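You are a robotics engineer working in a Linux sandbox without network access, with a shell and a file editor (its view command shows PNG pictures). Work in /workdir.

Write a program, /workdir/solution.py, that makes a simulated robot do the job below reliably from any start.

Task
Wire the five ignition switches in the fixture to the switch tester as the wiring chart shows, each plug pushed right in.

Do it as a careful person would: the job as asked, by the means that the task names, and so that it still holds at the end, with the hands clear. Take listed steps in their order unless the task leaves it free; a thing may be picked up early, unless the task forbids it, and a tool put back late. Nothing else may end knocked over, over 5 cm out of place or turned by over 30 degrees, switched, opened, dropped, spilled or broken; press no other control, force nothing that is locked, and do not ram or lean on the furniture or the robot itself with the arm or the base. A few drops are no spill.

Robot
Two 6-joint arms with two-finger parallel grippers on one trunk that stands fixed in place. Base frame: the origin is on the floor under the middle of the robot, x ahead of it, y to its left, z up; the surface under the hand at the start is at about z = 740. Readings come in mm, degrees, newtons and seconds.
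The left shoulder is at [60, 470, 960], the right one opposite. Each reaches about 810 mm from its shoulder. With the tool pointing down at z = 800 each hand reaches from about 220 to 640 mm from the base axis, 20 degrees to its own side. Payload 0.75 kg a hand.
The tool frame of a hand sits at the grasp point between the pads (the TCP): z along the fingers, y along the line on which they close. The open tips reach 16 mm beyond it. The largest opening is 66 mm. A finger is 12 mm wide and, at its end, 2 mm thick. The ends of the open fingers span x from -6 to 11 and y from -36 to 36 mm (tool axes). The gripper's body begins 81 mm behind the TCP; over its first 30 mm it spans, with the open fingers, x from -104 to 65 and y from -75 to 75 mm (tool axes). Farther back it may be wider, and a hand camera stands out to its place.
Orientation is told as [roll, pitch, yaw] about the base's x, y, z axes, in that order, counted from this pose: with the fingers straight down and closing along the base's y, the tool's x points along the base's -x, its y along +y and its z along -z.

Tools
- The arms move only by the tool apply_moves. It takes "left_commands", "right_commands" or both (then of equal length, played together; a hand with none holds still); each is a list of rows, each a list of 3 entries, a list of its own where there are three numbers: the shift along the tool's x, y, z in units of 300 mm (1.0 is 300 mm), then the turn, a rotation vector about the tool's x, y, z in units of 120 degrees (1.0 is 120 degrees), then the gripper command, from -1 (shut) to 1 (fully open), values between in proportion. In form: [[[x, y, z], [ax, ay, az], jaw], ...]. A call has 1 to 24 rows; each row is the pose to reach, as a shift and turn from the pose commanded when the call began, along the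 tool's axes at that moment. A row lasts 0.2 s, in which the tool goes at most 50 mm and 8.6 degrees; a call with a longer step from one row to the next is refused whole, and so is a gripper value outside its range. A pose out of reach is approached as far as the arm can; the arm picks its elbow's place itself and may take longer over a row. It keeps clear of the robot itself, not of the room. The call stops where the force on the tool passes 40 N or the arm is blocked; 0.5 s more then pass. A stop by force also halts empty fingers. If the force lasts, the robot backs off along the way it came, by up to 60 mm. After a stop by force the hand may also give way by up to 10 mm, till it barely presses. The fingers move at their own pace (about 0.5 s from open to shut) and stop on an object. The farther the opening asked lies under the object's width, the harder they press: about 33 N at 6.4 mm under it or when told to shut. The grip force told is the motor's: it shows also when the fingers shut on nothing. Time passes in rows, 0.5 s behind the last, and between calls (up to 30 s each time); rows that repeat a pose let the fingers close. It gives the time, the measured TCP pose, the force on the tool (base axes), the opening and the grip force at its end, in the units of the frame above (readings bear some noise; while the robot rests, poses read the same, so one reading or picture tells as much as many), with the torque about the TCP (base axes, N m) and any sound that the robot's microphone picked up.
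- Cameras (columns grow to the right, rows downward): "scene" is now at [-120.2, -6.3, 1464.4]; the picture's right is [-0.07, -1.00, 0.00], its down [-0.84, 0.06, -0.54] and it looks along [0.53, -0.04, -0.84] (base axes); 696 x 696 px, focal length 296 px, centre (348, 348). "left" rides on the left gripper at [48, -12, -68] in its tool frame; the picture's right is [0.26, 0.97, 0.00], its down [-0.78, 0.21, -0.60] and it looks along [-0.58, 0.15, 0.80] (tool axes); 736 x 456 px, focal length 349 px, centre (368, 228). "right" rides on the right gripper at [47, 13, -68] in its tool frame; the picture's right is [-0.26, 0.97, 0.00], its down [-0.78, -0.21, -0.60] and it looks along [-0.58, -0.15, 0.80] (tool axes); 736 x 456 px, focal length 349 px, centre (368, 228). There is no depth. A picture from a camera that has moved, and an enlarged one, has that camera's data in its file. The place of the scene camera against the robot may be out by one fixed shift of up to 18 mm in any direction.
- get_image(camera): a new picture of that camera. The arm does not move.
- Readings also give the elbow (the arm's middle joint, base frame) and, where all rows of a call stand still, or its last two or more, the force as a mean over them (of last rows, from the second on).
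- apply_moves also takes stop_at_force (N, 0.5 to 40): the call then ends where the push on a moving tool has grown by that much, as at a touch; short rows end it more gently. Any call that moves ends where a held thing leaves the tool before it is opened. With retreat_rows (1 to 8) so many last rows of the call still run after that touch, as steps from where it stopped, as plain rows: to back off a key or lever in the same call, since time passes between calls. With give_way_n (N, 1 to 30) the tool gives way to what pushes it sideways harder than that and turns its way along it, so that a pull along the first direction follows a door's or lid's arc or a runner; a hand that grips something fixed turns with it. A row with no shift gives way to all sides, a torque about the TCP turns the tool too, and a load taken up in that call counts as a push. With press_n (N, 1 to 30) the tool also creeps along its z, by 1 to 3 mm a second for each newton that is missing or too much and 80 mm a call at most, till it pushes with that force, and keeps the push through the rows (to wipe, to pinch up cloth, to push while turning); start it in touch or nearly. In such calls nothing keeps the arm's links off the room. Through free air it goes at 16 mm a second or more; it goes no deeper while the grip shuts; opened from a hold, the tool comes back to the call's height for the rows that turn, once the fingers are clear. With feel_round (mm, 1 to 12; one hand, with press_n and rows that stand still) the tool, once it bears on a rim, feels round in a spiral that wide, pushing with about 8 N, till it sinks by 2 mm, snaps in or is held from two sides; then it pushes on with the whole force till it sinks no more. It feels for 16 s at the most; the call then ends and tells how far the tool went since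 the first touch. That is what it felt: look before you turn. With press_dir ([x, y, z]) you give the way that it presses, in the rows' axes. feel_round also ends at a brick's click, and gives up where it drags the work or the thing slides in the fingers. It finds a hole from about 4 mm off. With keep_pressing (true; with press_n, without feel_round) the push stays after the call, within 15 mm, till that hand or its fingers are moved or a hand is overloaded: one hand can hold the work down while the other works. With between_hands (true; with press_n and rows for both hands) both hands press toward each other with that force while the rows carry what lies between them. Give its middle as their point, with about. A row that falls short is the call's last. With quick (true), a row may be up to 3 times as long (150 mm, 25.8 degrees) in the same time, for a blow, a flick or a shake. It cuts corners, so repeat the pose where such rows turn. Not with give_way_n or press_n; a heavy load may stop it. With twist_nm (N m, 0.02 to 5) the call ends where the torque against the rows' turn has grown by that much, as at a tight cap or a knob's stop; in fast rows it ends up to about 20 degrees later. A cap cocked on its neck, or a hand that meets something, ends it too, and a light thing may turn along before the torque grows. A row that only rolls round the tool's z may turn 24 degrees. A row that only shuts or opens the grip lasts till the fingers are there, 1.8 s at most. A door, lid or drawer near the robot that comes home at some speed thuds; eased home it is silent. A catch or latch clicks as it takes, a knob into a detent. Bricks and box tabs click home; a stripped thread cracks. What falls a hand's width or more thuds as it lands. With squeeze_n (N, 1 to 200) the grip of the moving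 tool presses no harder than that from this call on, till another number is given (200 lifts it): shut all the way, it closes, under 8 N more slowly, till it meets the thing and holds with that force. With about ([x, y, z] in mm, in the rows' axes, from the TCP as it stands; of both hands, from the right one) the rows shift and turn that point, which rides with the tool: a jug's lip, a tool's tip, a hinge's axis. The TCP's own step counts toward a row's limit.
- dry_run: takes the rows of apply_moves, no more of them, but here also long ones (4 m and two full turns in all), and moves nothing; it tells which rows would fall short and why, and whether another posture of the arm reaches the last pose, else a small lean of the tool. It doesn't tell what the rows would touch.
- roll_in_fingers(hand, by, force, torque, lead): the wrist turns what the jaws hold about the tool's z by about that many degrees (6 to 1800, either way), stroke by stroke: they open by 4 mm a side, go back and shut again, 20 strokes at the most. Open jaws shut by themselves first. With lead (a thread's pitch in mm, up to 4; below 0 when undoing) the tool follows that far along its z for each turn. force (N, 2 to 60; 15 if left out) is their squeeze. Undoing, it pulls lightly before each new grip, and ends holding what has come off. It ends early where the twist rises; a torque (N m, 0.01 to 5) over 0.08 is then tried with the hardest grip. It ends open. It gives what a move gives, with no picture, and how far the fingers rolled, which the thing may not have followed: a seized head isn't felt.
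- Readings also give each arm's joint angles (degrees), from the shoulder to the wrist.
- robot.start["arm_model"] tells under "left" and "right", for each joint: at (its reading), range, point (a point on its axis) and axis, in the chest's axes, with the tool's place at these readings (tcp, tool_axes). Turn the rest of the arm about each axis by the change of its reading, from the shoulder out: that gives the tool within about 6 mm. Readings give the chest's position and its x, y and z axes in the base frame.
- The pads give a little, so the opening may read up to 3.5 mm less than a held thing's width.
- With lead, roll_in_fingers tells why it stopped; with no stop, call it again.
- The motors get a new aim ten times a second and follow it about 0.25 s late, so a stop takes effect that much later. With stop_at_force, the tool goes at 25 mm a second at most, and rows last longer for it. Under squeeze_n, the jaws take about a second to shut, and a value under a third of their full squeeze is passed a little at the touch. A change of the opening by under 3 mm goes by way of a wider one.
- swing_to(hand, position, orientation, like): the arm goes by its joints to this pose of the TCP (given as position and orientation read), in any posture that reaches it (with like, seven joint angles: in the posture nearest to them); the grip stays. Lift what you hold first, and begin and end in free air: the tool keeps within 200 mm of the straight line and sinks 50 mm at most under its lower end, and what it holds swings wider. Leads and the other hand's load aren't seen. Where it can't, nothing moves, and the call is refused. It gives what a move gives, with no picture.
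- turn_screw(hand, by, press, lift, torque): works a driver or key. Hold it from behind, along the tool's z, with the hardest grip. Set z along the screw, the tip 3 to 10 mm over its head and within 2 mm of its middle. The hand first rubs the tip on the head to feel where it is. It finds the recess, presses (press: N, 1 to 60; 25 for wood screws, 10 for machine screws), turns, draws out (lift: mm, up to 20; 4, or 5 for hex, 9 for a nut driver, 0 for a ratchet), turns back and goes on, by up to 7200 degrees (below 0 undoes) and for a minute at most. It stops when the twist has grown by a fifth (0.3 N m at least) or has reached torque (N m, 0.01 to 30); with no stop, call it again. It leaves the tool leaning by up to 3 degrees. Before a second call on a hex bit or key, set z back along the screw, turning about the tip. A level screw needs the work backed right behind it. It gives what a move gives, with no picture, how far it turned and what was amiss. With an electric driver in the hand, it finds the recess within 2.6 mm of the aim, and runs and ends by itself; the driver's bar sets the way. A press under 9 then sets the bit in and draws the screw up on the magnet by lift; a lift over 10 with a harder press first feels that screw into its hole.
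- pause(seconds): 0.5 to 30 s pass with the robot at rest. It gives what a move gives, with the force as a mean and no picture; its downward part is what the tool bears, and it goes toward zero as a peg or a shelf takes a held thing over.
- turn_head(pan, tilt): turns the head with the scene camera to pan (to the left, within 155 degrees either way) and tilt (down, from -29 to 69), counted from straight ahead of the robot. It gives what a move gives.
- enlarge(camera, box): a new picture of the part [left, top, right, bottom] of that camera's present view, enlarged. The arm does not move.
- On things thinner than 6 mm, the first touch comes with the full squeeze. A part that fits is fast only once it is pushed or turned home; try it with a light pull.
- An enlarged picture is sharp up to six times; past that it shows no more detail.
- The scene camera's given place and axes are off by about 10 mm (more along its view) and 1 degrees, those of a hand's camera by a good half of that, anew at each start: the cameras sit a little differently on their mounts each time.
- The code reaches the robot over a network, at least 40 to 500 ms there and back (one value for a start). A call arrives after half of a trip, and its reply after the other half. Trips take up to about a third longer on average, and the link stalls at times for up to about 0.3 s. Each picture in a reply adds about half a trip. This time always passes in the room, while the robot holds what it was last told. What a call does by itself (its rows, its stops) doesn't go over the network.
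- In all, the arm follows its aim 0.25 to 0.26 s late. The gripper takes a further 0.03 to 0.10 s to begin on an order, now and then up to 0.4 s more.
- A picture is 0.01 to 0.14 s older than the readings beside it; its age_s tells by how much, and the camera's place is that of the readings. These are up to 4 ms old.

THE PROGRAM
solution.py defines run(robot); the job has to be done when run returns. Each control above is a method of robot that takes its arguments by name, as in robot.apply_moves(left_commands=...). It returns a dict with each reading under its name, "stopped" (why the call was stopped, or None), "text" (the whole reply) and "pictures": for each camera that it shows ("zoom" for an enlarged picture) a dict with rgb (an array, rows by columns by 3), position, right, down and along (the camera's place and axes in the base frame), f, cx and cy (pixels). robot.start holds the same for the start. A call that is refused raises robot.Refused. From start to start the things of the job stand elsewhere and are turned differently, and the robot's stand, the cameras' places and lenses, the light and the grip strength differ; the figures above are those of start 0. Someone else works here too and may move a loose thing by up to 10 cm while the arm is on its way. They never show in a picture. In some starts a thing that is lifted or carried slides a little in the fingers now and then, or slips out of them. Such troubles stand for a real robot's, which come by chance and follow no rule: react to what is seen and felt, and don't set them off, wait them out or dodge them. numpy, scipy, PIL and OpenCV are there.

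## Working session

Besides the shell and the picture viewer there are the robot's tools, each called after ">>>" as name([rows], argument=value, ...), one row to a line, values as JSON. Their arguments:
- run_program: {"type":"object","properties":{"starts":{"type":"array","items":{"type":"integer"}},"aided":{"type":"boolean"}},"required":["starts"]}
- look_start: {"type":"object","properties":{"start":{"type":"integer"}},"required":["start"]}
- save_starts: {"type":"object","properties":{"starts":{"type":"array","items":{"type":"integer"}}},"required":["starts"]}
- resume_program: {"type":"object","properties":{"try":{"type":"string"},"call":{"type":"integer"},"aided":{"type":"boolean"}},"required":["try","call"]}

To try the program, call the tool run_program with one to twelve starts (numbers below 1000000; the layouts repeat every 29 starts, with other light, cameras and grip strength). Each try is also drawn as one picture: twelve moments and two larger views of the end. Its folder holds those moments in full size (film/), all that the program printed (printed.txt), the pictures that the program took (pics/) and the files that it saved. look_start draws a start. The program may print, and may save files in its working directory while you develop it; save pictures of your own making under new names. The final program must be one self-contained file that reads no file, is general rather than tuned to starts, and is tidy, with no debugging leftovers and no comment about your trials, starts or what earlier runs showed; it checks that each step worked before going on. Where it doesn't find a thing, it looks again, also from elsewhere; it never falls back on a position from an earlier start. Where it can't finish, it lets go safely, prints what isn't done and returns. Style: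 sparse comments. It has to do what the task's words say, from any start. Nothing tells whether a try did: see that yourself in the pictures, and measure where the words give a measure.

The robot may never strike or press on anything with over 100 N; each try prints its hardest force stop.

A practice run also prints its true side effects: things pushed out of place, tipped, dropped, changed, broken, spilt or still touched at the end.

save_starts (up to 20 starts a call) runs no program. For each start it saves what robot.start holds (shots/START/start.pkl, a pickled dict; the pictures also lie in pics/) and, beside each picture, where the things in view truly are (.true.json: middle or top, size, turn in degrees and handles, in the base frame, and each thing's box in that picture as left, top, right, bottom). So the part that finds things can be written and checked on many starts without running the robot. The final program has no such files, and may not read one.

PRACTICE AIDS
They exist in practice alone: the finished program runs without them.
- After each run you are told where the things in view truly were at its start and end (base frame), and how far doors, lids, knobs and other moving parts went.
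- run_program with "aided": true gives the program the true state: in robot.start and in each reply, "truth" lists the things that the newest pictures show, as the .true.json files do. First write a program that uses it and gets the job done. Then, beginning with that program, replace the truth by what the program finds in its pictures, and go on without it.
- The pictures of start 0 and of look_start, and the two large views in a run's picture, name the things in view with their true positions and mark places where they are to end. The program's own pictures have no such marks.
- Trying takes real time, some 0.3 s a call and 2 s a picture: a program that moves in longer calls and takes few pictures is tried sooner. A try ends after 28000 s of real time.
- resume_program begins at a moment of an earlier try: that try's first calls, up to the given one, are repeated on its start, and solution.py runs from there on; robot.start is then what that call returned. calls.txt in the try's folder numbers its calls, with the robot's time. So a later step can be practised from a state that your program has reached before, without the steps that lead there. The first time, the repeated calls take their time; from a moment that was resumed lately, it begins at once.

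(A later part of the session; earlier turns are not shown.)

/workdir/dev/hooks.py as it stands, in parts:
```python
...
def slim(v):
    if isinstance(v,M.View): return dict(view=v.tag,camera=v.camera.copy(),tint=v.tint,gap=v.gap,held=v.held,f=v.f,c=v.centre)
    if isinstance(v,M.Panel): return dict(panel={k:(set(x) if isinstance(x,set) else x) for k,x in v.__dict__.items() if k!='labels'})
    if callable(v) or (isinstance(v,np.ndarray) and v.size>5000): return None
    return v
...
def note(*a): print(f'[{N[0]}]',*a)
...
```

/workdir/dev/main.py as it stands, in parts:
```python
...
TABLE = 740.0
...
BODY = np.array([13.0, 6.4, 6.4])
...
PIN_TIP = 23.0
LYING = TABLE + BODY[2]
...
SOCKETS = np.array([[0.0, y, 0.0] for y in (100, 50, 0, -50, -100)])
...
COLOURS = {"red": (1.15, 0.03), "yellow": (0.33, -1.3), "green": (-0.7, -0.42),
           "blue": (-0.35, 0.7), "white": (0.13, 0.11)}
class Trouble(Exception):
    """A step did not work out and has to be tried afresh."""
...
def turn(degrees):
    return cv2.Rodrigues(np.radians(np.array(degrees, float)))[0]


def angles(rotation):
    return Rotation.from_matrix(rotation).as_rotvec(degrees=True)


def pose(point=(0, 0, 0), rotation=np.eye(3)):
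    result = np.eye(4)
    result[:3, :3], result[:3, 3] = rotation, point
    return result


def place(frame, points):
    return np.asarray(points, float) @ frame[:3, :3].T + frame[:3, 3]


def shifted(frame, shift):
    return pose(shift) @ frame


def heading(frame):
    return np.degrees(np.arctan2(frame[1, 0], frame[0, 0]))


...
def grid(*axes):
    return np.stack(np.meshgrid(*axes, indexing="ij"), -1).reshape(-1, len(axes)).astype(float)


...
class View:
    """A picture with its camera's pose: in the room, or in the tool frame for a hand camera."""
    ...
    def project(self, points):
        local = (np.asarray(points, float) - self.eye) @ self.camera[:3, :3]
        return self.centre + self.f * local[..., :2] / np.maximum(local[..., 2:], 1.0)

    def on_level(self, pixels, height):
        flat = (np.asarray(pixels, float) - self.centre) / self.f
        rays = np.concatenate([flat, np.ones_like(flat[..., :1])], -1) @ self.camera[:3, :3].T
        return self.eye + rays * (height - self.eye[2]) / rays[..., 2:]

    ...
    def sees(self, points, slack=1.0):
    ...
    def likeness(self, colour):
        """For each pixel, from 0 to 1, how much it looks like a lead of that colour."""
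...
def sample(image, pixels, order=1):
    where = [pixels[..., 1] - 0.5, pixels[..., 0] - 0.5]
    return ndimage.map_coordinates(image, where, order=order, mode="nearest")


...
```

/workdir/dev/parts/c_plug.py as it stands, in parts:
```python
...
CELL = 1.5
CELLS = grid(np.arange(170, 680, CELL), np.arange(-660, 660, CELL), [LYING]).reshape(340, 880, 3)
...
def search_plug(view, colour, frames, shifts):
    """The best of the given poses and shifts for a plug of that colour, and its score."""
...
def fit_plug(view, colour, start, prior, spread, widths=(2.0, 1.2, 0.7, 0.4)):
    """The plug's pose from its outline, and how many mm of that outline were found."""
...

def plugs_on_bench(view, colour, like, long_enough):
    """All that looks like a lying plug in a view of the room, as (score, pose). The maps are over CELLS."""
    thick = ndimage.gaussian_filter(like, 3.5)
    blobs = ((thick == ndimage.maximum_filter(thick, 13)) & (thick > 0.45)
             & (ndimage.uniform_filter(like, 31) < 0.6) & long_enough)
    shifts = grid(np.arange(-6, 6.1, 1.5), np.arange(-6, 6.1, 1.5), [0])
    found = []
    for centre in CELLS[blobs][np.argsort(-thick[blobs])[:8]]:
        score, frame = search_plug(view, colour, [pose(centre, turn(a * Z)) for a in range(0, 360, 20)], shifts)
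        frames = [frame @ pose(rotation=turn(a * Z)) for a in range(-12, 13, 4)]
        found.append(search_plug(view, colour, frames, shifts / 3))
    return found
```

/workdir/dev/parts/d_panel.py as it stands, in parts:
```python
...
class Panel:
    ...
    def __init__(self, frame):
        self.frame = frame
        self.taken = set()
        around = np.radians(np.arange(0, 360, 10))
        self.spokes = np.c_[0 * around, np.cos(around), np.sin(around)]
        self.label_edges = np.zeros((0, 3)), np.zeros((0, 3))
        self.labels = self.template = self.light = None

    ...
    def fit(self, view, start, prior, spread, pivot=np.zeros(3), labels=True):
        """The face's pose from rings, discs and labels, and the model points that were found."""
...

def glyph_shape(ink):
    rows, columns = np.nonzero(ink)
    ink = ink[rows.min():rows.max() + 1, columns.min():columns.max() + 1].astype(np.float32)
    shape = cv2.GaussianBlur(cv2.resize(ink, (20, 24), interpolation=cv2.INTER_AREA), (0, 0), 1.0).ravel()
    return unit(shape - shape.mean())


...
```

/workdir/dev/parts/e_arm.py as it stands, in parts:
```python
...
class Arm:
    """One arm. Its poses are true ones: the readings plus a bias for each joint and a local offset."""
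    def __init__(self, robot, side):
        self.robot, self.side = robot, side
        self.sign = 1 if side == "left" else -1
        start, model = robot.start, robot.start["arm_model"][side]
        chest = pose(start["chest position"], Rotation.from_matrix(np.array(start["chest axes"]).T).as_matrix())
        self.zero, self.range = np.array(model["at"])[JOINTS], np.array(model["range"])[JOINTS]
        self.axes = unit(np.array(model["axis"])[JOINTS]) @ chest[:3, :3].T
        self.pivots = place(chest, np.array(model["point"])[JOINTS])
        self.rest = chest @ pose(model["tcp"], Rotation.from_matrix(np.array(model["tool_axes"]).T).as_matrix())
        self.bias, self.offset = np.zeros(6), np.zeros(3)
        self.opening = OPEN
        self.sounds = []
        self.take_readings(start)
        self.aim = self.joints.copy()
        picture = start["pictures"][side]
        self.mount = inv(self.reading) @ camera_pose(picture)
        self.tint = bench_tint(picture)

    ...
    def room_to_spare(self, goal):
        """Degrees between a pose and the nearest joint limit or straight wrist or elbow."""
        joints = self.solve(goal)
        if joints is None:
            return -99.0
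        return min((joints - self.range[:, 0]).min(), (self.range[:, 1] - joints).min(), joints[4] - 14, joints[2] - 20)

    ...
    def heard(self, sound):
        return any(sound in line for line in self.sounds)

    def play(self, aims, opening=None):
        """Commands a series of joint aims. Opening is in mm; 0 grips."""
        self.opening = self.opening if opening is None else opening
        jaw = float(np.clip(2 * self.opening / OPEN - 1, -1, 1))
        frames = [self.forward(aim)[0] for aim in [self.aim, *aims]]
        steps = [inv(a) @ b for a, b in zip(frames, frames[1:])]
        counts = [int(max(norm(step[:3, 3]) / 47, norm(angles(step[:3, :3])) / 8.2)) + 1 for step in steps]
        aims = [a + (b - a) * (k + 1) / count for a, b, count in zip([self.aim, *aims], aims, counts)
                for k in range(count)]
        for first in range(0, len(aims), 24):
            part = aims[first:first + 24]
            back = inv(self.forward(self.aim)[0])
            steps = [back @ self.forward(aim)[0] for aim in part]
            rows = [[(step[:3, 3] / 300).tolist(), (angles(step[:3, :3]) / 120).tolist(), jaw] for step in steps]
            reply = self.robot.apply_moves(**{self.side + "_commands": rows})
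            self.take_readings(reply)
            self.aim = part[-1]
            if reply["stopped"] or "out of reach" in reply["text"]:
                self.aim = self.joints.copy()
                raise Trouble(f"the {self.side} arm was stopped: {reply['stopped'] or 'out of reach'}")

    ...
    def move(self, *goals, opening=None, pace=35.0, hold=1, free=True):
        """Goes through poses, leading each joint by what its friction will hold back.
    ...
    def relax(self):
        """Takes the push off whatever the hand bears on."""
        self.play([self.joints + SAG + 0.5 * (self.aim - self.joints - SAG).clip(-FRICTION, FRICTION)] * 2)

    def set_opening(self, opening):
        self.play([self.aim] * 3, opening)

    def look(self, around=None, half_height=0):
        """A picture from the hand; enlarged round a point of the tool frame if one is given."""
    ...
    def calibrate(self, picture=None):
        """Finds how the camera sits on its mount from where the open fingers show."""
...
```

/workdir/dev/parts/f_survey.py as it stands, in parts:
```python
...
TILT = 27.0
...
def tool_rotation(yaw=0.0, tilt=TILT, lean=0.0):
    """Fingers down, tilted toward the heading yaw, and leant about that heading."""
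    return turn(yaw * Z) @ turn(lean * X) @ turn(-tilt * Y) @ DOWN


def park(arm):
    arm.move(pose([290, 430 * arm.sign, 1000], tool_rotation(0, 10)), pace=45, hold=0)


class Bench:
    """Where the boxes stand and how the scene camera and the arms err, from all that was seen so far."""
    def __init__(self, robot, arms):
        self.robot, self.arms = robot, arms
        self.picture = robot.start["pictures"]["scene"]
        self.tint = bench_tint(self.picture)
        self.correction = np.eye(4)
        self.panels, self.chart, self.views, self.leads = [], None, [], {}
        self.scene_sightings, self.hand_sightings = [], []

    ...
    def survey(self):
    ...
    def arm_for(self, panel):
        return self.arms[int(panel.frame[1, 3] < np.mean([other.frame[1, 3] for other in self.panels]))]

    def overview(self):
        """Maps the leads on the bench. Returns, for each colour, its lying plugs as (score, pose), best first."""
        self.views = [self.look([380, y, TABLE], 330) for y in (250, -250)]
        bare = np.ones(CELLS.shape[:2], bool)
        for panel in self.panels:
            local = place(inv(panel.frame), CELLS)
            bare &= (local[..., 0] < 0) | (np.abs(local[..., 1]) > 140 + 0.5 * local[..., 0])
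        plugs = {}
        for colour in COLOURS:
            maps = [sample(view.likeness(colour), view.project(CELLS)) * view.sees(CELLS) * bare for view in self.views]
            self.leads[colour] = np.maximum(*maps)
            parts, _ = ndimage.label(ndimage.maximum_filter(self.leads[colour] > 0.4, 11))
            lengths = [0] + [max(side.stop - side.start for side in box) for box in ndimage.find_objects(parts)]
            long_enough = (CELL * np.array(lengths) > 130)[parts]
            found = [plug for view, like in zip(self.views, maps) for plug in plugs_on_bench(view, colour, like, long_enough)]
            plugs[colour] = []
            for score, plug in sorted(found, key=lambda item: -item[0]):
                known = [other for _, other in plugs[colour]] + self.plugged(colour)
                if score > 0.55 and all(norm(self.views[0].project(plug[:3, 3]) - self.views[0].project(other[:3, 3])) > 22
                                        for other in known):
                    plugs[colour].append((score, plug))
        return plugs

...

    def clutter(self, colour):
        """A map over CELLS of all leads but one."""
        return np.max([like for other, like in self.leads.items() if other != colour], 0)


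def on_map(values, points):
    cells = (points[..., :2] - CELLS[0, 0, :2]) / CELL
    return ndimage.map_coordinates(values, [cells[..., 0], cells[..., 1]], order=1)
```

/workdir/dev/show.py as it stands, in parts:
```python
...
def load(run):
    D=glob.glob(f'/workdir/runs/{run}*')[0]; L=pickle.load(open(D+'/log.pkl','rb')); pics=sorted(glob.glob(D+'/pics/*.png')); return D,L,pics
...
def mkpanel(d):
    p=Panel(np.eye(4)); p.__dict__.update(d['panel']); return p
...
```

View /workdir/view/a.png

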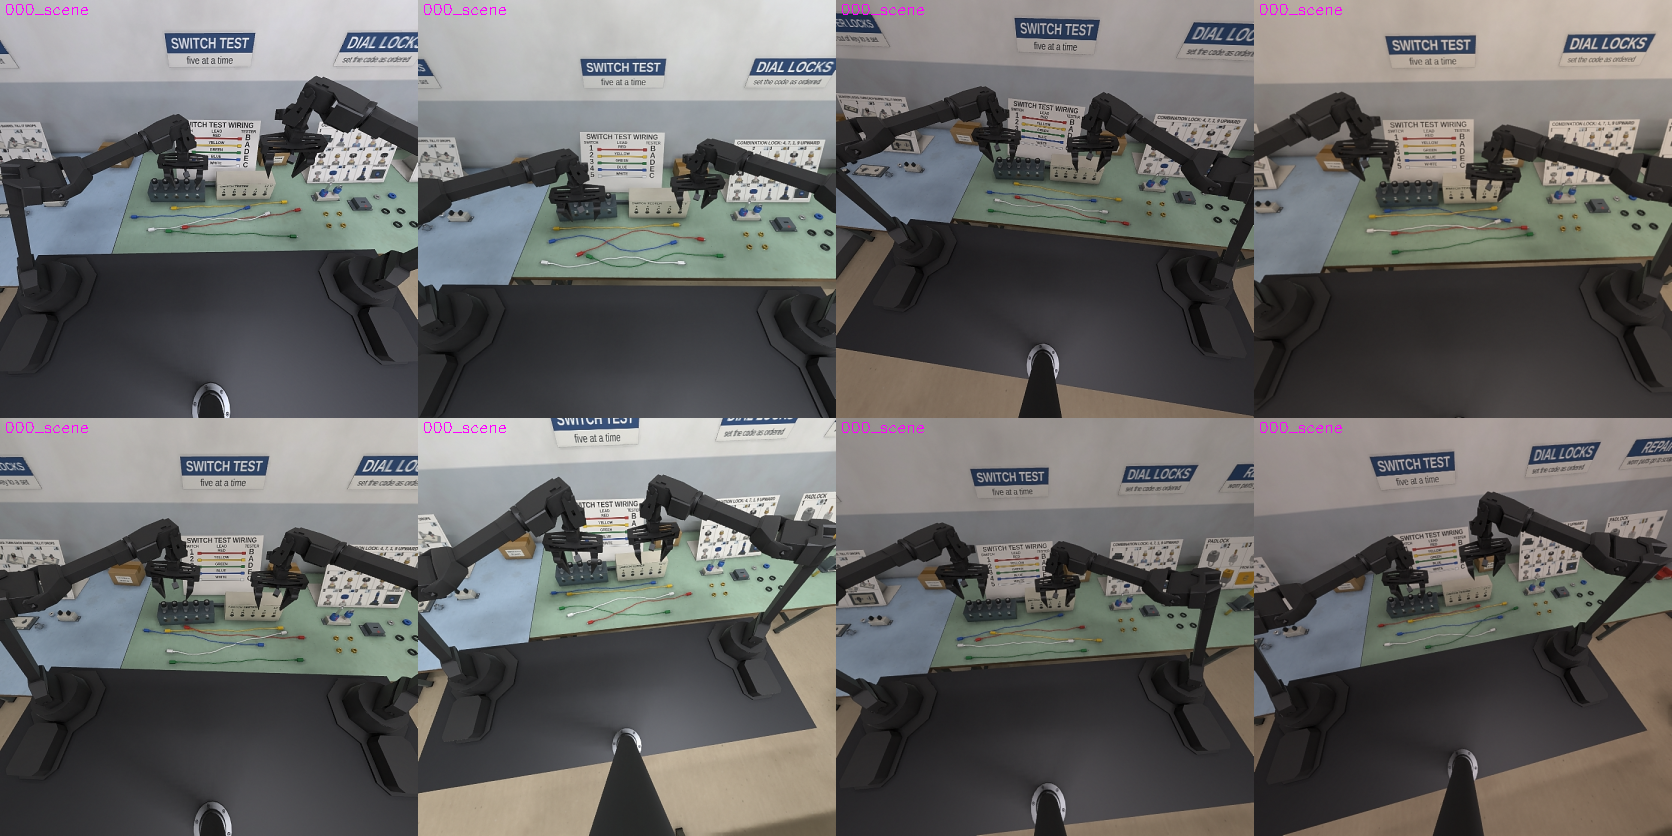

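```bash
cd /workdir/dev; cp -r parts parts_011; python - <<'EOF'
def sub(f,a,b,n=1):
    s=open(f).read(); assert a in s,(f,a); open(f,'w').write(s.replace(a,b,n))
# ---- c_plug
s=open('parts/c_plug.py').read()
a=s.index('def plugs_on_bench')
s=s[:a]+'''def plugs_on_bench(view, colour, like):
    """All that looks like a lying plug in a view of the room, as (score, pose). The map is over CELLS."""
    thick = ndimage.gaussian_filter(like, 3.5)
    blobs = (thick == ndimage.maximum_filter(thick, 11)) & (thick > 0.4) & (ndimage.uniform_filter(like, 31) < 0.6)
    shifts = grid(np.arange(-9, 9.1, 1.5), np.arange(-9, 9.1, 1.5), [0])
    found = []
    for centre in CELLS[blobs][np.argsort(-thick[blobs])[:10]]:
        score, frame = search_plug(view, colour, [pose(centre, turn(a * Z)) for a in range(0, 360, 20)], shifts)
        frames = [frame @ pose(rotation=turn(a * Z) @ turn(roll * X)) for a in range(-12, 13, 4) for roll in (0, 45)]
        score, frame = search_plug(view, colour, frames, shifts / 4)
        found.append((score, pose(frame[:3, 3], turn(heading(frame) * Z))))
    return found
'''
open('parts/c_plug.py','w').write(s)
# ---- panel
sub('parts/d_panel.py','''        self.taken = set()
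''','''        self.taken = {}  # for each socket with a plug in it, how far that plug is short of home
''')
sub('parts/d_panel.py','''

def glyph_shape''','''
    def plug_depth(self, view, frame, index, colour):
        """How far a plug of that colour is short of home in a socket; None if it isn't in it."""
        seat = frame @ inv(self.frame) @ self.seat(index)
        frames = [seat @ pose(rotation=turn(roll * X)) for roll in range(-45, 45, 15)]
        score, start = search_plug(view, colour, frames, np.arange(-9, 1.1)[:, None] * seat[:3, 0])
        if score < 0.55:
            return None
        seen, found = fit_plug(view, colour, start, start, [3, 0.2, 0.15, 10, 1.5, 1.5], (1.0, 0.6, 0.4))
        note(f'  depth {colour} {score:.2f} {found:.0f}', place(inv(seat), seen[:3, 3]), angles(seat[:3, :3].T @ seen[:3, :3]))
        return -place(inv(seat), seen[:3, 3])[0] if found > 25 else None


def glyph_shape''')
# ---- survey
s=open('parts/f_survey.py').read()
a=s.index('    def overview(self)'); b=s.index('    def clutter(self')
s=s[:a]+'''    def check_sockets(self):
        """Sees which plugs are in their sockets, and how deep."""
        for side, panel in enumerate(self.panels):
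            view = self.look(panel.frame[:3, 3], 150)
            frame = panel.fit(view, panel.frame, panel.frame, [0.01, 1, 1, 0.2, 0.01, 0.01])[0]
            depths = {sockets[side]: panel.plug_depth(view, frame, sockets[side], colour)
                      for colour, sockets in self.chart.items()}
            panel.taken = {index: short for index, short in depths.items() if short is not None}

    def overview(self, regions=((380, 250, 330), (380, -250, 330))):
        """Maps the leads on the bench. Returns, for each colour, the poses of its lying plugs, plainest first."""
        views = [self.look([x, y, TABLE], radius) for x, y, radius in regions]
        bare, in_front = np.ones((2, *CELLS.shape[:2]), bool)
        for panel, other in itertools.permutations(self.panels):
            local = place(inv(panel.frame), CELLS)
            bare &= (local[..., 0] < 0) | (np.abs(local[..., 1]) > 140 + 0.5 * local[..., 0])
            in_front &= (local[..., 0] < 0) | (norm(local, axis=2) > norm(CELLS - other.frame[:3, 3], axis=2))
        plugs = {}
        for colour in COLOURS:
            maps = [sample(view.likeness(colour), view.project(CELLS)) * view.sees(CELLS) * bare for view in views]
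            self.leads[colour] = np.max(maps, 0)
            parts, _ = ndimage.label(ndimage.maximum_filter(self.leads[colour] > 0.4, 15))
            lengths = [0] + [max(side.stop - side.start for side in box) for box in ndimage.find_objects(parts)]
            doubt = 0.15 * (CELL * np.array(lengths) < 130)[parts] + 0.3 * ~in_front
            found = [(score - on_map(doubt, plug[None, :3, 3])[0], plug)
                     for view, like in zip(views, maps) for score, plug in plugs_on_bench(view, colour, like)]
            known = [panel.seat(index) for panel, index in zip(self.panels, self.chart[colour]) if index in panel.taken]
            plugs[colour] = []
            for score, plug in sorted(found, key=lambda item: -item[0]):
                spots = [views[0].on_level(views[0].project(other[:3, 3]), LYING) for other in known]
                if score > 0.55 and len(known) < 2 and all(25 < norm(plug[:3, 3] - spot) < 620 for spot in spots):
                    known.append(plug)
                    plugs[colour].append(plug)
                    if score < 0.9: note(f'  weak {colour} {score:.2f}', plug[:3, 3])
        return plugs

'''+s[b:]
s=s.replace("self.panels, self.chart, self.views, self.leads = [], None, [], {}","self.panels, self.chart, self.leads = [], None, {}")
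open('parts/f_survey.py','w').write(s)
EOF
cat > parts/g_grasp.py <<'EOF'
# ---------------------------------------------------------------- picking up

# Where a well held plug lies in the tool frame.
WELL_HELD = pose([3.9, 0, 10.9], tool_rotation().T)


def box_points(low, high, step=12.0):
    return grid(*(np.linspace(a, b, int((b - a) / step) + 2) for a, b in zip(low, high)))


def finger_points(opening, ups):
    return np.array([[x, side * (opening / 2 + thick), 16 - up] for up in ups for side in (-1, 1)
                     for x in (-1.4 - 0.36 * up, 8.3 + 0.2 * up) for thick in (0, 2.5 + 0.43 * min(up, 48))])


HAND = np.concatenate([box_points((-24, -76, -112), (24, 76, -78)), box_points((-104, -25, -150), (-20, 25, -95), 25),
                       box_points((24, -26, -100), (66, 26, -63), 20), box_points((-35, -35, -210), (35, 35, -112), 35)])
FIXTURE = [((0, -135, -60), (90, 135, 35)), ((22, -116, 0), (68, 116, 74))]
TESTER = [((0, -135, -60), (90, 135, 75))]
WIRED = [((-40, -7, -7), (0, 7, 7)), ((-62, -5, -16), (-40, 5, 0))]


def clearance(bench, tool, opening):
    """The least distance from the hand to the boxes and to the plugs that are in them."""
    points = place(tool, np.r_[HAND, finger_points(opening, range(0, 91, 10))])
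    least = np.inf
    for panel, boxes in zip(bench.panels, (FIXTURE, TESTER)):
        local = place(inv(panel.frame), points)
        for low, high in boxes + [box + SOCKETS[index] for index in panel.taken for box in WIRED]:
            beyond = np.maximum(np.subtract(low, local), local - high)
            least = min(least, (norm(beyond.clip(0), axis=1) + beyond.max(1).clip(None, 0)).min())
    return least


def attitude(plug):
    """A plug's roll, counted from its nearest flat side, and its pitch."""
    roll, pitch, _ = Rotation.from_matrix(plug[:3, :3]).as_euler("xyz", degrees=True)
    return (roll + 45) % 90 - 45, pitch


class Grasp:
    """The tool's pose round a lying plug, with the fingertips down on what the plug lies on."""

    def __init__(self, plug, yaw, tilt, lean):
        rotation = tool_rotation(heading(plug) + yaw, tilt, lean)
        self.up = turn((heading(plug) + yaw) * Z) @ turn(lean * X) @ Z
        self.narrow = 15 + 0.1 * abs((lean - attitude(plug)[0] + 45) % 90 - 45) + 0.15 * abs(yaw)
        self.wide = self.narrow + 8
        tool = pose(plug[:3, 3] - rotation @ WELL_HELD[:3, 3], rotation)
        spare = place(tool, finger_points(self.narrow, [0]))[:, 2].min() - (plug[2, 3] - BODY[2])
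        self.tool = shifted(tool, -self.up * min(spare, 0) / self.up[2])

    def above(self, height):
        return shifted(self.tool, height * self.up)


def plan_grasp(bench, arm, plug):
    """The plainest grasp that the arm reaches and that keeps clear of the boxes, or None."""
    roll, pitch = attitude(plug)
    square = np.clip(TILT - pitch, 18, 38)
    options = sorted((abs(yaw) / 10 + yaw ** 2 / 300 + abs(lean) / 6 + abs(tilt) / 3
                      + max(0, abs((lean - roll + 45) % 90 - 45) - 24) / 3, yaw, tilt, lean)
                     for yaw in range(-30, 31, 6) for tilt in (0, -6, 7) for lean in range(-42, 43, 6))
    least, best = 40, None
    for cost, yaw, tilt, lean in options:
        if cost >= least:
            break
        grasp = Grasp(plug, yaw, square + tilt, lean)
        room = min(clearance(bench, grasp.tool, grasp.narrow), clearance(bench, grasp.above(6), grasp.wide))
        cost += 0.5 * max(0, 11 - room) + 3 * max(0, 5 - room)
        if cost < least:
            spare = min(arm.room_to_spare(shifted(grasp.tool, up * Z)) for up in (0, 70))
            cost += 0.5 * max(0, 8 - spare)
            if spare > 2 and cost < least:
                least, best = cost, grasp
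                best.info = (round(cost, 1), round(room), yaw, tilt, lean)
    return best


def find_lying(arm, colour, plug, reach):
    """Looks from the hand for a lying plug near where it is expected, and returns its pose."""
    view, tool = arm.look(), arm.tool
    steps = np.arange(-1, 1.01, 1 / 14) * reach
    frames = [inv(tool) @ shifted(plug, up * Z) @ pose(rotation=turn(yaw * Z))
              for yaw in (-24, -12, 0, 12, 24) for up in (-8, 0, 8, 18)]
    score, frame = search_plug(view, colour, frames, grid(steps, steps, [0]) @ tool[:3, :3])
    ray = frame[:3, 3] - view.eye
    level = pose(view.eye + ray * (plug[2, 3] - place(tool, view.eye)[2]) / (tool[2, :3] @ ray), frame[:3, :3])
    fits = [fit_plug(view, colour, start @ pose(rotation=turn(roll * X)), level, [8, 8, 3, 15, 4, 10])
            for start in (level, frame) for roll in (0, -30, 30)]
    frame, found = max(fits, key=lambda fit: fit[1])
    note(f'  lying {score:.2f} {found:.0f}', place(tool, frame[:3, 3]) - plug[:3, 3], angles(plug[:3, :3].T @ (tool @ frame)[:3, :3]))
    if score < 0.5 or found < 28:
        raise Trouble(f"the {colour} plug is not where it was")
    return tool @ frame


def find_held(arm, colour, expected):
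    """The pose of the plug in the fingers."""
    if arm.gap < 8:
        raise Trouble(f"the {colour} plug is not in the fingers")
    view = arm.look(expected[:3, 3], 90)
    steps = np.arange(-7, 7.1)
    fits = []
    for pitch in (0, -15, 15):
        frames = [expected @ pose(rotation=turn((pitch + more) * Y)) for more in (0, -5, 5)]
        _, frame = search_plug(view, colour, frames, grid(steps, [0], steps))
        square = pose(frame[:3, 3] * [1, 0, 1], WELL_HELD[:3, :3])
        fits.append(fit_plug(view, colour, frame, square, [5, 0.15, 5, 0.5, 6, 0.5]))
    frame, found = max(fits, key=lambda fit: fit[1])
    note(f'  held {found:.0f}', place(inv(WELL_HELD), frame[:3, 3]), angles(WELL_HELD[:3, :3].T @ frame[:3, :3]), 'gap', arm.gap)
    if found < 22:
        raise Trouble(f"the {colour} plug was not seen in the fingers")
    return frame


def pick(bench, arm, colour, plug):
    """Picks a plug up and returns its pose in the tool frame."""
    def planned():
        grasp = plan_grasp(bench, arm, plug)
        if grasp is None:
            raise Trouble(f"the {arm.side} hand can't get at the {colour} plug")
        return grasp

    arm.offset = np.zeros(3)
    grasp = planned()
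    hover = shifted(grasp.tool, 60 * Z - 40 * plug[:3, 0])
    arm.move(shifted(hover, 70 * Z), hover, opening=grasp.wide, pace=45)
    seen = find_lying(arm, colour, plug, 35)
    arm.offset = (plug - seen)[:3, 3].clip(-6, 6)
    plug = shifted(seen, arm.offset)
    grasp = planned()
    arm.move(shifted(grasp.above(10), 18 * Z - 8 * plug[:3, 0]), opening=grasp.wide, pace=20)
    plug = find_lying(arm, colour, plug, 12)
    grasp = planned()

    # The fingers narrow above any cable that lies beside the plug, and only then go right down.
    arm.move(grasp.above(18), grasp.above(12), grasp.above(5), opening=grasp.wide, pace=7)
    note('  grasp', *grasp.info, 'err', (arm.tool - grasp.above(5))[:3, 3] @ plug[:3, :3], arm.force)
    arm.set_opening(grasp.narrow)
    arm.move(grasp.above(-1.5), pace=4, free=False)
    note('  down', arm.gap, 'err', (arm.tool - grasp.tool)[:3, 3] @ plug[:3, :3], arm.force)
    arm.set_opening(0)
    expected = pose(place(inv(arm.tool), plug[:3, 3]) * [1, 0, 1], WELL_HELD[:3, :3])
    away = -X * max(0, 30 - clearance(bench, grasp.tool, grasp.wide))
    arm.move(shifted(grasp.tool, 45 * Z + away), pace=20)
    return find_held(arm, colour, expected)


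def put_down(bench, arm, colour, held, side):
    """Lays the held plug on a bare patch in front of a box."""
    panel, sign = bench.panels[side], bench.arm_for(bench.panels[side]).sign
    here = arm.tool @ held
    busy = ndimage.gaussian_filter(bench.clutter(colour), 16)
    spots = grid(np.arange(250, panel.frame[0, 3] - 100, 10), sign * np.arange(40, 400, 10), [LYING + 1.5])
    outward = sign * (spots[:, 1] - here[1, 3])
    costs = 4000 * on_map(busy, spots) + norm(spots - here[:3, 3], axis=1) + 2 * outward.clip(0)
    for spot, yaw in itertools.product(spots[np.argsort(costs)], (70, 45, 90)):
        tool = pose(rotation=tool_rotation(yaw * sign))
        tool = shifted(tool, spot - place(tool, held[:3, 3]))
        tool = shifted(tool, Z * max(0, TABLE + 1 - place(tool, finger_points(13, [0]))[:, 2].min()))
        if min(arm.room_to_spare(shifted(tool, up * Z)) for up in (0, 60)) > 5 and clearance(bench, tool, 30) > 25:
            note('  put down', spot, yaw)
            arm.move(shifted(arm.tool, [-25, 0, 15]), shifted(tool, 55 * Z), shifted(tool, 15 * Z), pace=30)
            arm.move(tool, pace=6, free=False)
            return
EOF
cat > parts/h_job.py <<'EOF'
# ---------------------------------------------------------------- plugging in

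PIN = PIN_TIP - BODY[0]
HOME = 0.8
LEAD = 490.0


def check_hold(arm, colour, held):
    """Raises Trouble unless the plug lies square and far enough forward in the fingers."""
    ahead, _, up = place(inv(WELL_HELD), held[:3, 3])
    pitch = angles(WELL_HELD[:3, :3].T @ held[:3, :3])[1]
    if not (10 < arm.gap < 13.5 and -4.5 < ahead < 9 and -6.5 < up and -14 < pitch < 16):
        raise Trouble(f"the {colour} plug lies badly in the fingers")


class Insertion:
    """Brings a held plug to its socket and pushes it home."""

    def __init__(self, bench, colour, side, held):
        self.bench, self.colour, self.held = bench, colour, held
        self.panel, self.index = bench.panels[side], bench.chart[colour][side]
        self.arm = bench.arm_for(self.panel)
        self.lean = 0

        def cost(lean):
            self.lean = lean
            spare = min(self.arm.room_to_spare(self.tool_for(*where)) for where in ((-18, 0), (20, 0), (35, 75)))
            return abs(lean) / 6 + max(0, 12 - spare)

        self.lean = min(range(-36, 37, 6), key=cost)

    def tool_for(self, short, up=0.0, aside=0.0):
        """The tool's pose with the pin's tip on the socket's axis, that far short of home."""
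        pitch = angles(WELL_HELD[:3, :3].T @ self.held[:3, :3])[1]
        rotation = self.panel.frame[:3, :3] @ tool_rotation(0, np.clip(TILT + pitch, 19, 38), self.lean)
        tip = place(self.panel.seat(self.index, short, aside, up), PIN_TIP * X)
        return pose(tip - rotation @ place(self.held, PIN_TIP * X), rotation)

    def miss(self):
        """The pin's tip against its home, in the panel's axes."""
        return place(inv(self.panel.seat(self.index)) @ self.arm.tool @ self.held, PIN_TIP * X) - PIN_TIP * X

    def sight(self, reach, learn=False):
        view = self.arm.look()
        view.held = None if self.arm.opening else self.held
        before = self.miss()
        seen = self.bench.sight(self.arm, self.panel, view, reach, learn)
        note('  sight', seen is not None, before, '->', self.miss())
        return seen is not None

    def approach(self, opening):
        arm = self.arm
        arm.offset = np.zeros(3)
        way = [] if opening else [shifted(arm.tool, [-20, 0, 45])]
        for short, up, aside in ((35, 75, 0), (55, 90, -25 * arm.sign), (45, 60, 25 * arm.sign)):
            arm.move(*way, self.tool_for(short, up, aside), opening=opening)
            way = []
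            if arm.gap < 8:
                raise Trouble(f"the {self.colour} plug slipped out")
            if self.sight(20, learn=True):
                return
        raise Trouble("the sockets were not seen from the hand")

    def aim(self):
        """Stops just short of the socket, having come at it from behind so that no joint has slack left."""
        arm = self.arm
        arm.move(self.tool_for(PIN + 22), self.tool_for(PIN + 10), pace=15)
        self.held = find_held(arm, self.colour, self.held)
        check_hold(arm, self.colour, self.held)
        self.sight(6)
        for short in (6.0, 4.0, 2.5, 1.5):
            arm.move(self.tool_for(PIN + short), pace=4)
            note('  aim', self.miss())
            if norm(self.miss()[1:]) < 1.0:
                break
        return norm(self.miss()[1:]) < 1.8

    def push(self):
        """Pushes harder step by step till the plug snaps in; gives up if it is blocked or slides off."""
        arm = self.arm
        arm.sounds = []
        try:
            for beyond, least in ((2, -7.5), (9, -5), (15, -4), (21, -3)):
                arm.move(self.tool_for(-beyond), pace=4, free=False)
                note('  push', beyond, self.miss(), arm.force, arm.sounds)
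                if arm.heard("snap"):
                    arm.move(self.tool_for(-beyond - 2), free=False)
                    note('  more', self.miss(), arm.force, arm.sounds)
                if arm.heard("snap") or self.miss()[0] < least or norm(self.miss()[1:]) > 5:
                    break
            arm.relax()
        except Trouble:
            pass
        return arm.heard("snap") and not arm.heard("pop")

    def insert(self):
        if not any(self.aim() and self.push() for _ in range(7)):
            raise Trouble(f"the {self.colour} plug did not go in")

    def plug_in(self):
        check_hold(self.arm, self.colour, self.held)
        self.approach(0)
        self.insert()

    def press_home(self):
        """Takes hold of a plug that stands out of its socket and pushes it again."""
        arm, short = self.arm, self.panel.taken[self.index]
        self.approach(25)
        arm.move(self.tool_for(short + 1, 25), pace=20)
        self.sight(6)
        arm.move(self.tool_for(short + 1, 10), self.tool_for(short + 1), pace=6)
        arm.set_opening(0)
        self.held = find_held(arm, self.colour, self.held)
        if not self.push():
            self.insert()


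def let_go(arm):
    """Opens the hand and takes it out of the way."""
    if arm.opening < 24:
        arm.set_opening(26)
    tool = arm.tool
    if tool[2, 3] < 900:
        arm.move(shifted(tool, 25 * Z - 15 * tool[:3, 2]), shifted(tool, [-45, 0, max(40, 900 - tool[2, 3])]), hold=0)
    park(arm)


# ---------------------------------------------------------------- the job

def wired_course(bench, colour):
    """Points along which a lead will lie once both its ends are in."""
    first, last = (panel.seat(index, 25) for panel, index in zip(bench.panels, bench.chart[colour]))
    t = np.linspace(0, 1, 40)[:, None]
    for bulge in range(40, 400, 10):
        a, b = (end[:2, 3] - bulge * end[:2, 0] for end in (first, last))
        course = (1 - t) ** 3 * first[:2, 3] + 3 * t * (1 - t) * ((1 - t) * a + t * b) + t ** 3 * last[:2, 3]
        if norm(np.diff(course, axis=0), axis=1).sum() > LEAD:
            break
    return course


def best_order(bench, plugs):
    """The order of leads in which the wired ones are least in the way of plugs that still lie."""
    def harm(colour, later):
        course = wired_course(bench, colour)
        total = 0.0
        for plug in plugs[later]:
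            distance = norm(course - plug[:2, 3], axis=1)
            total += np.exp(-(distance.min() / 40) ** 2) + 2 * np.exp(-(distance[[0, -1]].min() / 70) ** 2) + plug[0, 3] / 1000
        return total

    harms = {pair: harm(*pair) for pair in itertools.permutations(plugs, 2)}
    return min(itertools.permutations(plugs), key=lambda order: sum(map(harms.get, itertools.combinations(order, 2))))


def next_plug(bench, plugs, current, failures):
    """The plug to do next, as (colour, side, pose). A lead that is begun is finished first, unless it keeps failing."""
    plugs = {colour: lying for colour, lying in plugs.items() if lying}
    if not plugs:
        return None
    free = {colour: [side for side, panel in enumerate(bench.panels) if bench.chart[colour][side] not in panel.taken]
            for colour in plugs}
    colour = min(best_order(bench, plugs), key=lambda colour: (
        failures[colour] // 4, colour != current, len(free[colour]), len(free[colour]) - len(plugs[colour])))
    across = bench.panels[1].frame[:3, 3] - bench.panels[0].frame[:3, 3]
    lying = sorted(plugs[colour], key=lambda plug: plug[:3, 3] @ across)
    if len(lying) < len(free[colour]):
        return colour, int((lying[0][:3, 3] - bench.panels[0].frame[:3, 3]) @ across > across @ across / 2), lying[0]

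    def drag(option):
        seat = bench.panels[option[0]].seat(bench.chart[colour][option[0]], 60)
        return max(norm((seat - plug)[:3, 3]) for plug in lying if plug is not option[1] or len(lying) == 1)

    return colour, *min(zip(free[colour], lying), key=drag)


def fetch_and_plug_in(bench, colour, side, plug):
    arm = bench.arm_for(bench.panels[side])
    if plan_grasp(bench, arm, plug) is None:
        arm = bench.arm_for(bench.panels[1 - side])
    held = WELL_HELD
    try:
        held = pick(bench, arm, colour, plug)
        if arm is not bench.arm_for(bench.panels[side]):
            raise Trouble(f"the {colour} plug has to be handed over")
        Insertion(bench, colour, side, held).plug_in()
    except Trouble:
        if arm.opening == 0 and arm.gap > 3:
            put_down(bench, arm, colour, held, side)
        raise


def unfinished(bench):
    return [(colour, side) for colour, sockets in bench.chart.items() for side, panel in enumerate(bench.panels)
            if panel.taken.get(sockets[side], np.inf) > HOME]


def wire(bench):
    failures, current = dict.fromkeys(COLOURS, 0), None
    for _ in range(30):
        bench.check_sockets()
        if not unfinished(bench):
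            break
        standing = [(colour, side) for colour, side in unfinished(bench)
                    if bench.chart[colour][side] in bench.panels[side].taken]
        try:
            if standing:
                note('PRESS', standing)
                Insertion(bench, *standing[0], WELL_HELD).press_home()
                continue
            choice = (next_plug(bench, bench.overview(), current, failures)
                      or next_plug(bench, bench.overview([(380, y, 220) for y in (380, 0, -380)]), current, failures))
            if choice is None:
                note('NOTHING')
                break
            current = choice[0]
            note(current, choice[1], choice[2][:3, 3], round(heading(choice[2])))
            fetch_and_plug_in(bench, *choice)
        except Trouble as trouble:
            note('TROUBLE', trouble)
            failures[current] += 1
        finally:
            for arm in bench.arms:
                if not arm.parked:
                    let_go(arm)


def run(robot):
    arms = [Arm(robot, side) for side in ("left", "right")]
    for arm in arms:
        arm.calibrate(robot.start["pictures"][arm.side])
        park(arm)
    bench = Bench(robot, arms)
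    bench.survey()
    wire(bench)
    note('END', unfinished(bench))
EOF
python - <<'EOF'
def sub(f,a,b,n=1):
    s=open(f).read(); assert a in s,(f,a); open(f,'w').write(s.replace(a,b,n))
sub('parts/f_survey.py','''pace=45, hold=0)
''','''pace=45, hold=0)
    arm.parked = True
''')
sub('parts/e_arm.py','''        self.opening = self.opening if opening is None else opening
''','''        self.opening = self.opening if opening is None else opening
        self.parked = False
''')
sub('parts/e_arm.py','''        self.sounds = []
''','''        self.sounds, self.parked = [], False
''')
sub('hooks.py',"(set(x) if isinstance(x,set) else x)","(x.copy() if isinstance(x,(set,dict)) else x)")
EOF
sh build.sh; cat > s1.py <<'EOF'
from show import *
M.note=lambda *a: print(*a)
np.set_printoptions(precision=2,suppress=True)
chart={'red':(0,1),'yellow':(1,0),'green':(2,3),'blue':(3,4),'white':(4,2)}
import sys
for run in sys.argv[1:]:
    D,L,pics=load(run)
    P={}
    for name,a,k,r,t in L:
        if name=='fit' and a[0]['panel']['light'] is not None: P[a[0]['panel']['light']]=mkpanel(a[0])
        if name=='plugs_on_bench': cam=a[0]
    zs=[r for name,a,k,r,t in L if name=='call' and a=='enlarge']
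    import json
    for side in (0,1):
        f=pics[-2+side]; j=json.load(open(f[:-4]+'.json')); 
        v=View(dict(rgb=cv2.imread(f)[...,::-1],f=j['f'],cx=j['cx'],cy=j['cy']),cam['camera'],cam['tint'])
        p=P[bool(side)]; fr,ag=p.fit(v,p.frame,p.frame,[0.01,1,1,0.2,0.01,0.01]); print(run,side,len(ag),(inv(p.frame)@fr)[:3,3])
        for c,s in chart.items(): print(c,p.plug_depth(v,fr,s[side],c))
EOF
cat ../runs/011_start4/pics/$(ls ../runs/011_start4/pics | grep json | tail -1) | head -c 600; python s1.py 011_start4 011_start1 011_start0
```

```text
{"position": [-112.3, -4.7, 1472.6], "right": [-0.0495, -0.9988, 0.0], "down": [-0.7921, 0.0393, -0.6092], "along": [0.6084, -0.0302, -0.793], "f": 2207.7, "cx": 123.2, "cy": 580.0, "age_s": 0.132}011_start4 0 385 [ 0.   -0.84  0.61]
  depth red 0.98 76 [-0.    0.08  0.05] [ 4.75 -0.11  0.4 ]
red 0.0038456092506748973
  depth yellow 1.00 78 [-0.42  0.15  0.04] [-0.86 -1.37 -0.43]
yellow 0.42021477045557276
  depth green 1.00 74 [0.11 0.12 0.  ] [-0.2   0.63  0.05]
green -0.1073349008115656
  depth blue 0.97 74 [-0.    0.13  0.03] [-1.27 -0.09  0.18]
blue 0.0017941070620963728
  depth white 1.00 76 [0.08 0.06 0.01] [ 1.31 -0.16  0.61]
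white -0.07853613502538792
011_start4 1 477 [-0.    0.02  0.06]
  depth red 0.98 73 [-0.11  0.16 -0.03] [-3.88  0.68 -1.37]
red 0.10660046261784828
  depth yellow 1.00 66 [-2.07  0.02 -0.  ] [10.39 -0.7   0.48]
yellow 2.067269461522983
  depth green 1.00 46 [-0.38 -0.49  0.13] [-9.2   0.62 -3.  ]
green 0.3789295968285842
  depth blue 0.97 70 [-0.11  0.07 -0.03] [-1.25  0.8  -0.85]
blue 0.1130276160165522
  depth white 0.91 72 [-0.28  0.2  -0.  ] [-0.36 -0.95 -0.27]
white 0.2828584532170453
011_start1 0 446 [ 0.   -0.05  0.04]
  depth red 1.00 76 [-0.3  -0.2  -0.01] [-1.91 -1.35  0.21]
red 0.30146412461317595
yellow None
  depth green 1.00 74 [-0.41  0.02  0.02] [-1.08 -0.58 -0.35]
green 0.4134123084920702
  depth blue 0.96 75 [-0.24 -0.11  0.02] [-1.66 -1.95  0.26]
blue 0.2379959054826486
  depth white 1.00 74 [0.11 0.04 0.01] [-6.65  0.06 -0.15]
white -0.1104021015876242
011_start1 1 549 [0.   0.01 0.04]
  depth red 0.99 56 [-0.07  0.07 -0.02] [-4.12  0.15 -0.84]
red 0.07210468991479502
yellow None
  depth green 1.00 70 [-0.07  0.14 -0.06] [-2.33  1.31 -1.2 ]
green 0.06632700559418936
  depth blue 0.98 45 [ 0.23  0.05 -0.03] [-41.73  -2.93  -0.25]
blue -0.23412985601078162
  depth white 0.92 74 [-0.41  0.22 -0.01] [-0.64 -0.7  -0.35]
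white 0.40875278083717603
011_start0 0 36 [ 0.   -1.02  1.67]
red None
yellow None
green None
blue None
white None
011_start0 1 543 [0.   0.07 0.26]
  depth red 0.94 73 [-0.25  0.48 -0.1 ] [-1.54  0.01 -1.62]
red 0.2510451020337996
  depth yellow 1.00 62 [ 0.   -0.14 -0.02] [10.69  1.84  0.22]
yellow -0.0015938715316679009
  depth green 0.98 42 [-0.25 -0.69  0.18] [-9.47  0.45 -2.88]
green 0.2475431354112061
  depth blue 0.96 67 [-0.24  0.13 -0.06] [-1.82  0.1  -1.12]
blue 0.2387789817145176
white None
```

```bash
cd /workdir && ls dev dev/parts runs | head -100 && wc -l dev/parts/*.py
```

```text
dev:
__pycache__
build.sh
cam.py
f1.py
h1.py
h2.py
h3.py
h4.py
h5.py
h6.py
h7.py
h8.py
hooks.py
k1.py
k2.py
kin.py
main.py
mont.py
p1.py
parts
parts_011
plugs.pkl
s1.py
show.py
t1.py
t2.py
t3.py
t4.py
t5.py
t6.py
t7.py

dev/parts:
a_base.py
b_view.py
c_plug.py
d_panel.py
e_arm.py
f_survey.py
g_grasp.py
h_job.py

runs:
003_start0
004_start0
005_start29
006_start11
006_start12
006_start2
007_start0
007_start12
008_start0
008_start12
008_start2
008_start7
009_start0
010_start0
011_start0
011_start1
011_start4
   84 dev/parts/a_base.py
  167 dev/parts/b_view.py
  120 dev/parts/c_plug.py
  212 dev/parts/d_panel.py
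  184 dev/parts/e_arm.py
  170 dev/parts/f_survey.py
  166 dev/parts/g_grasp.py
  236 dev/parts/h_job.py
 1339 total
```

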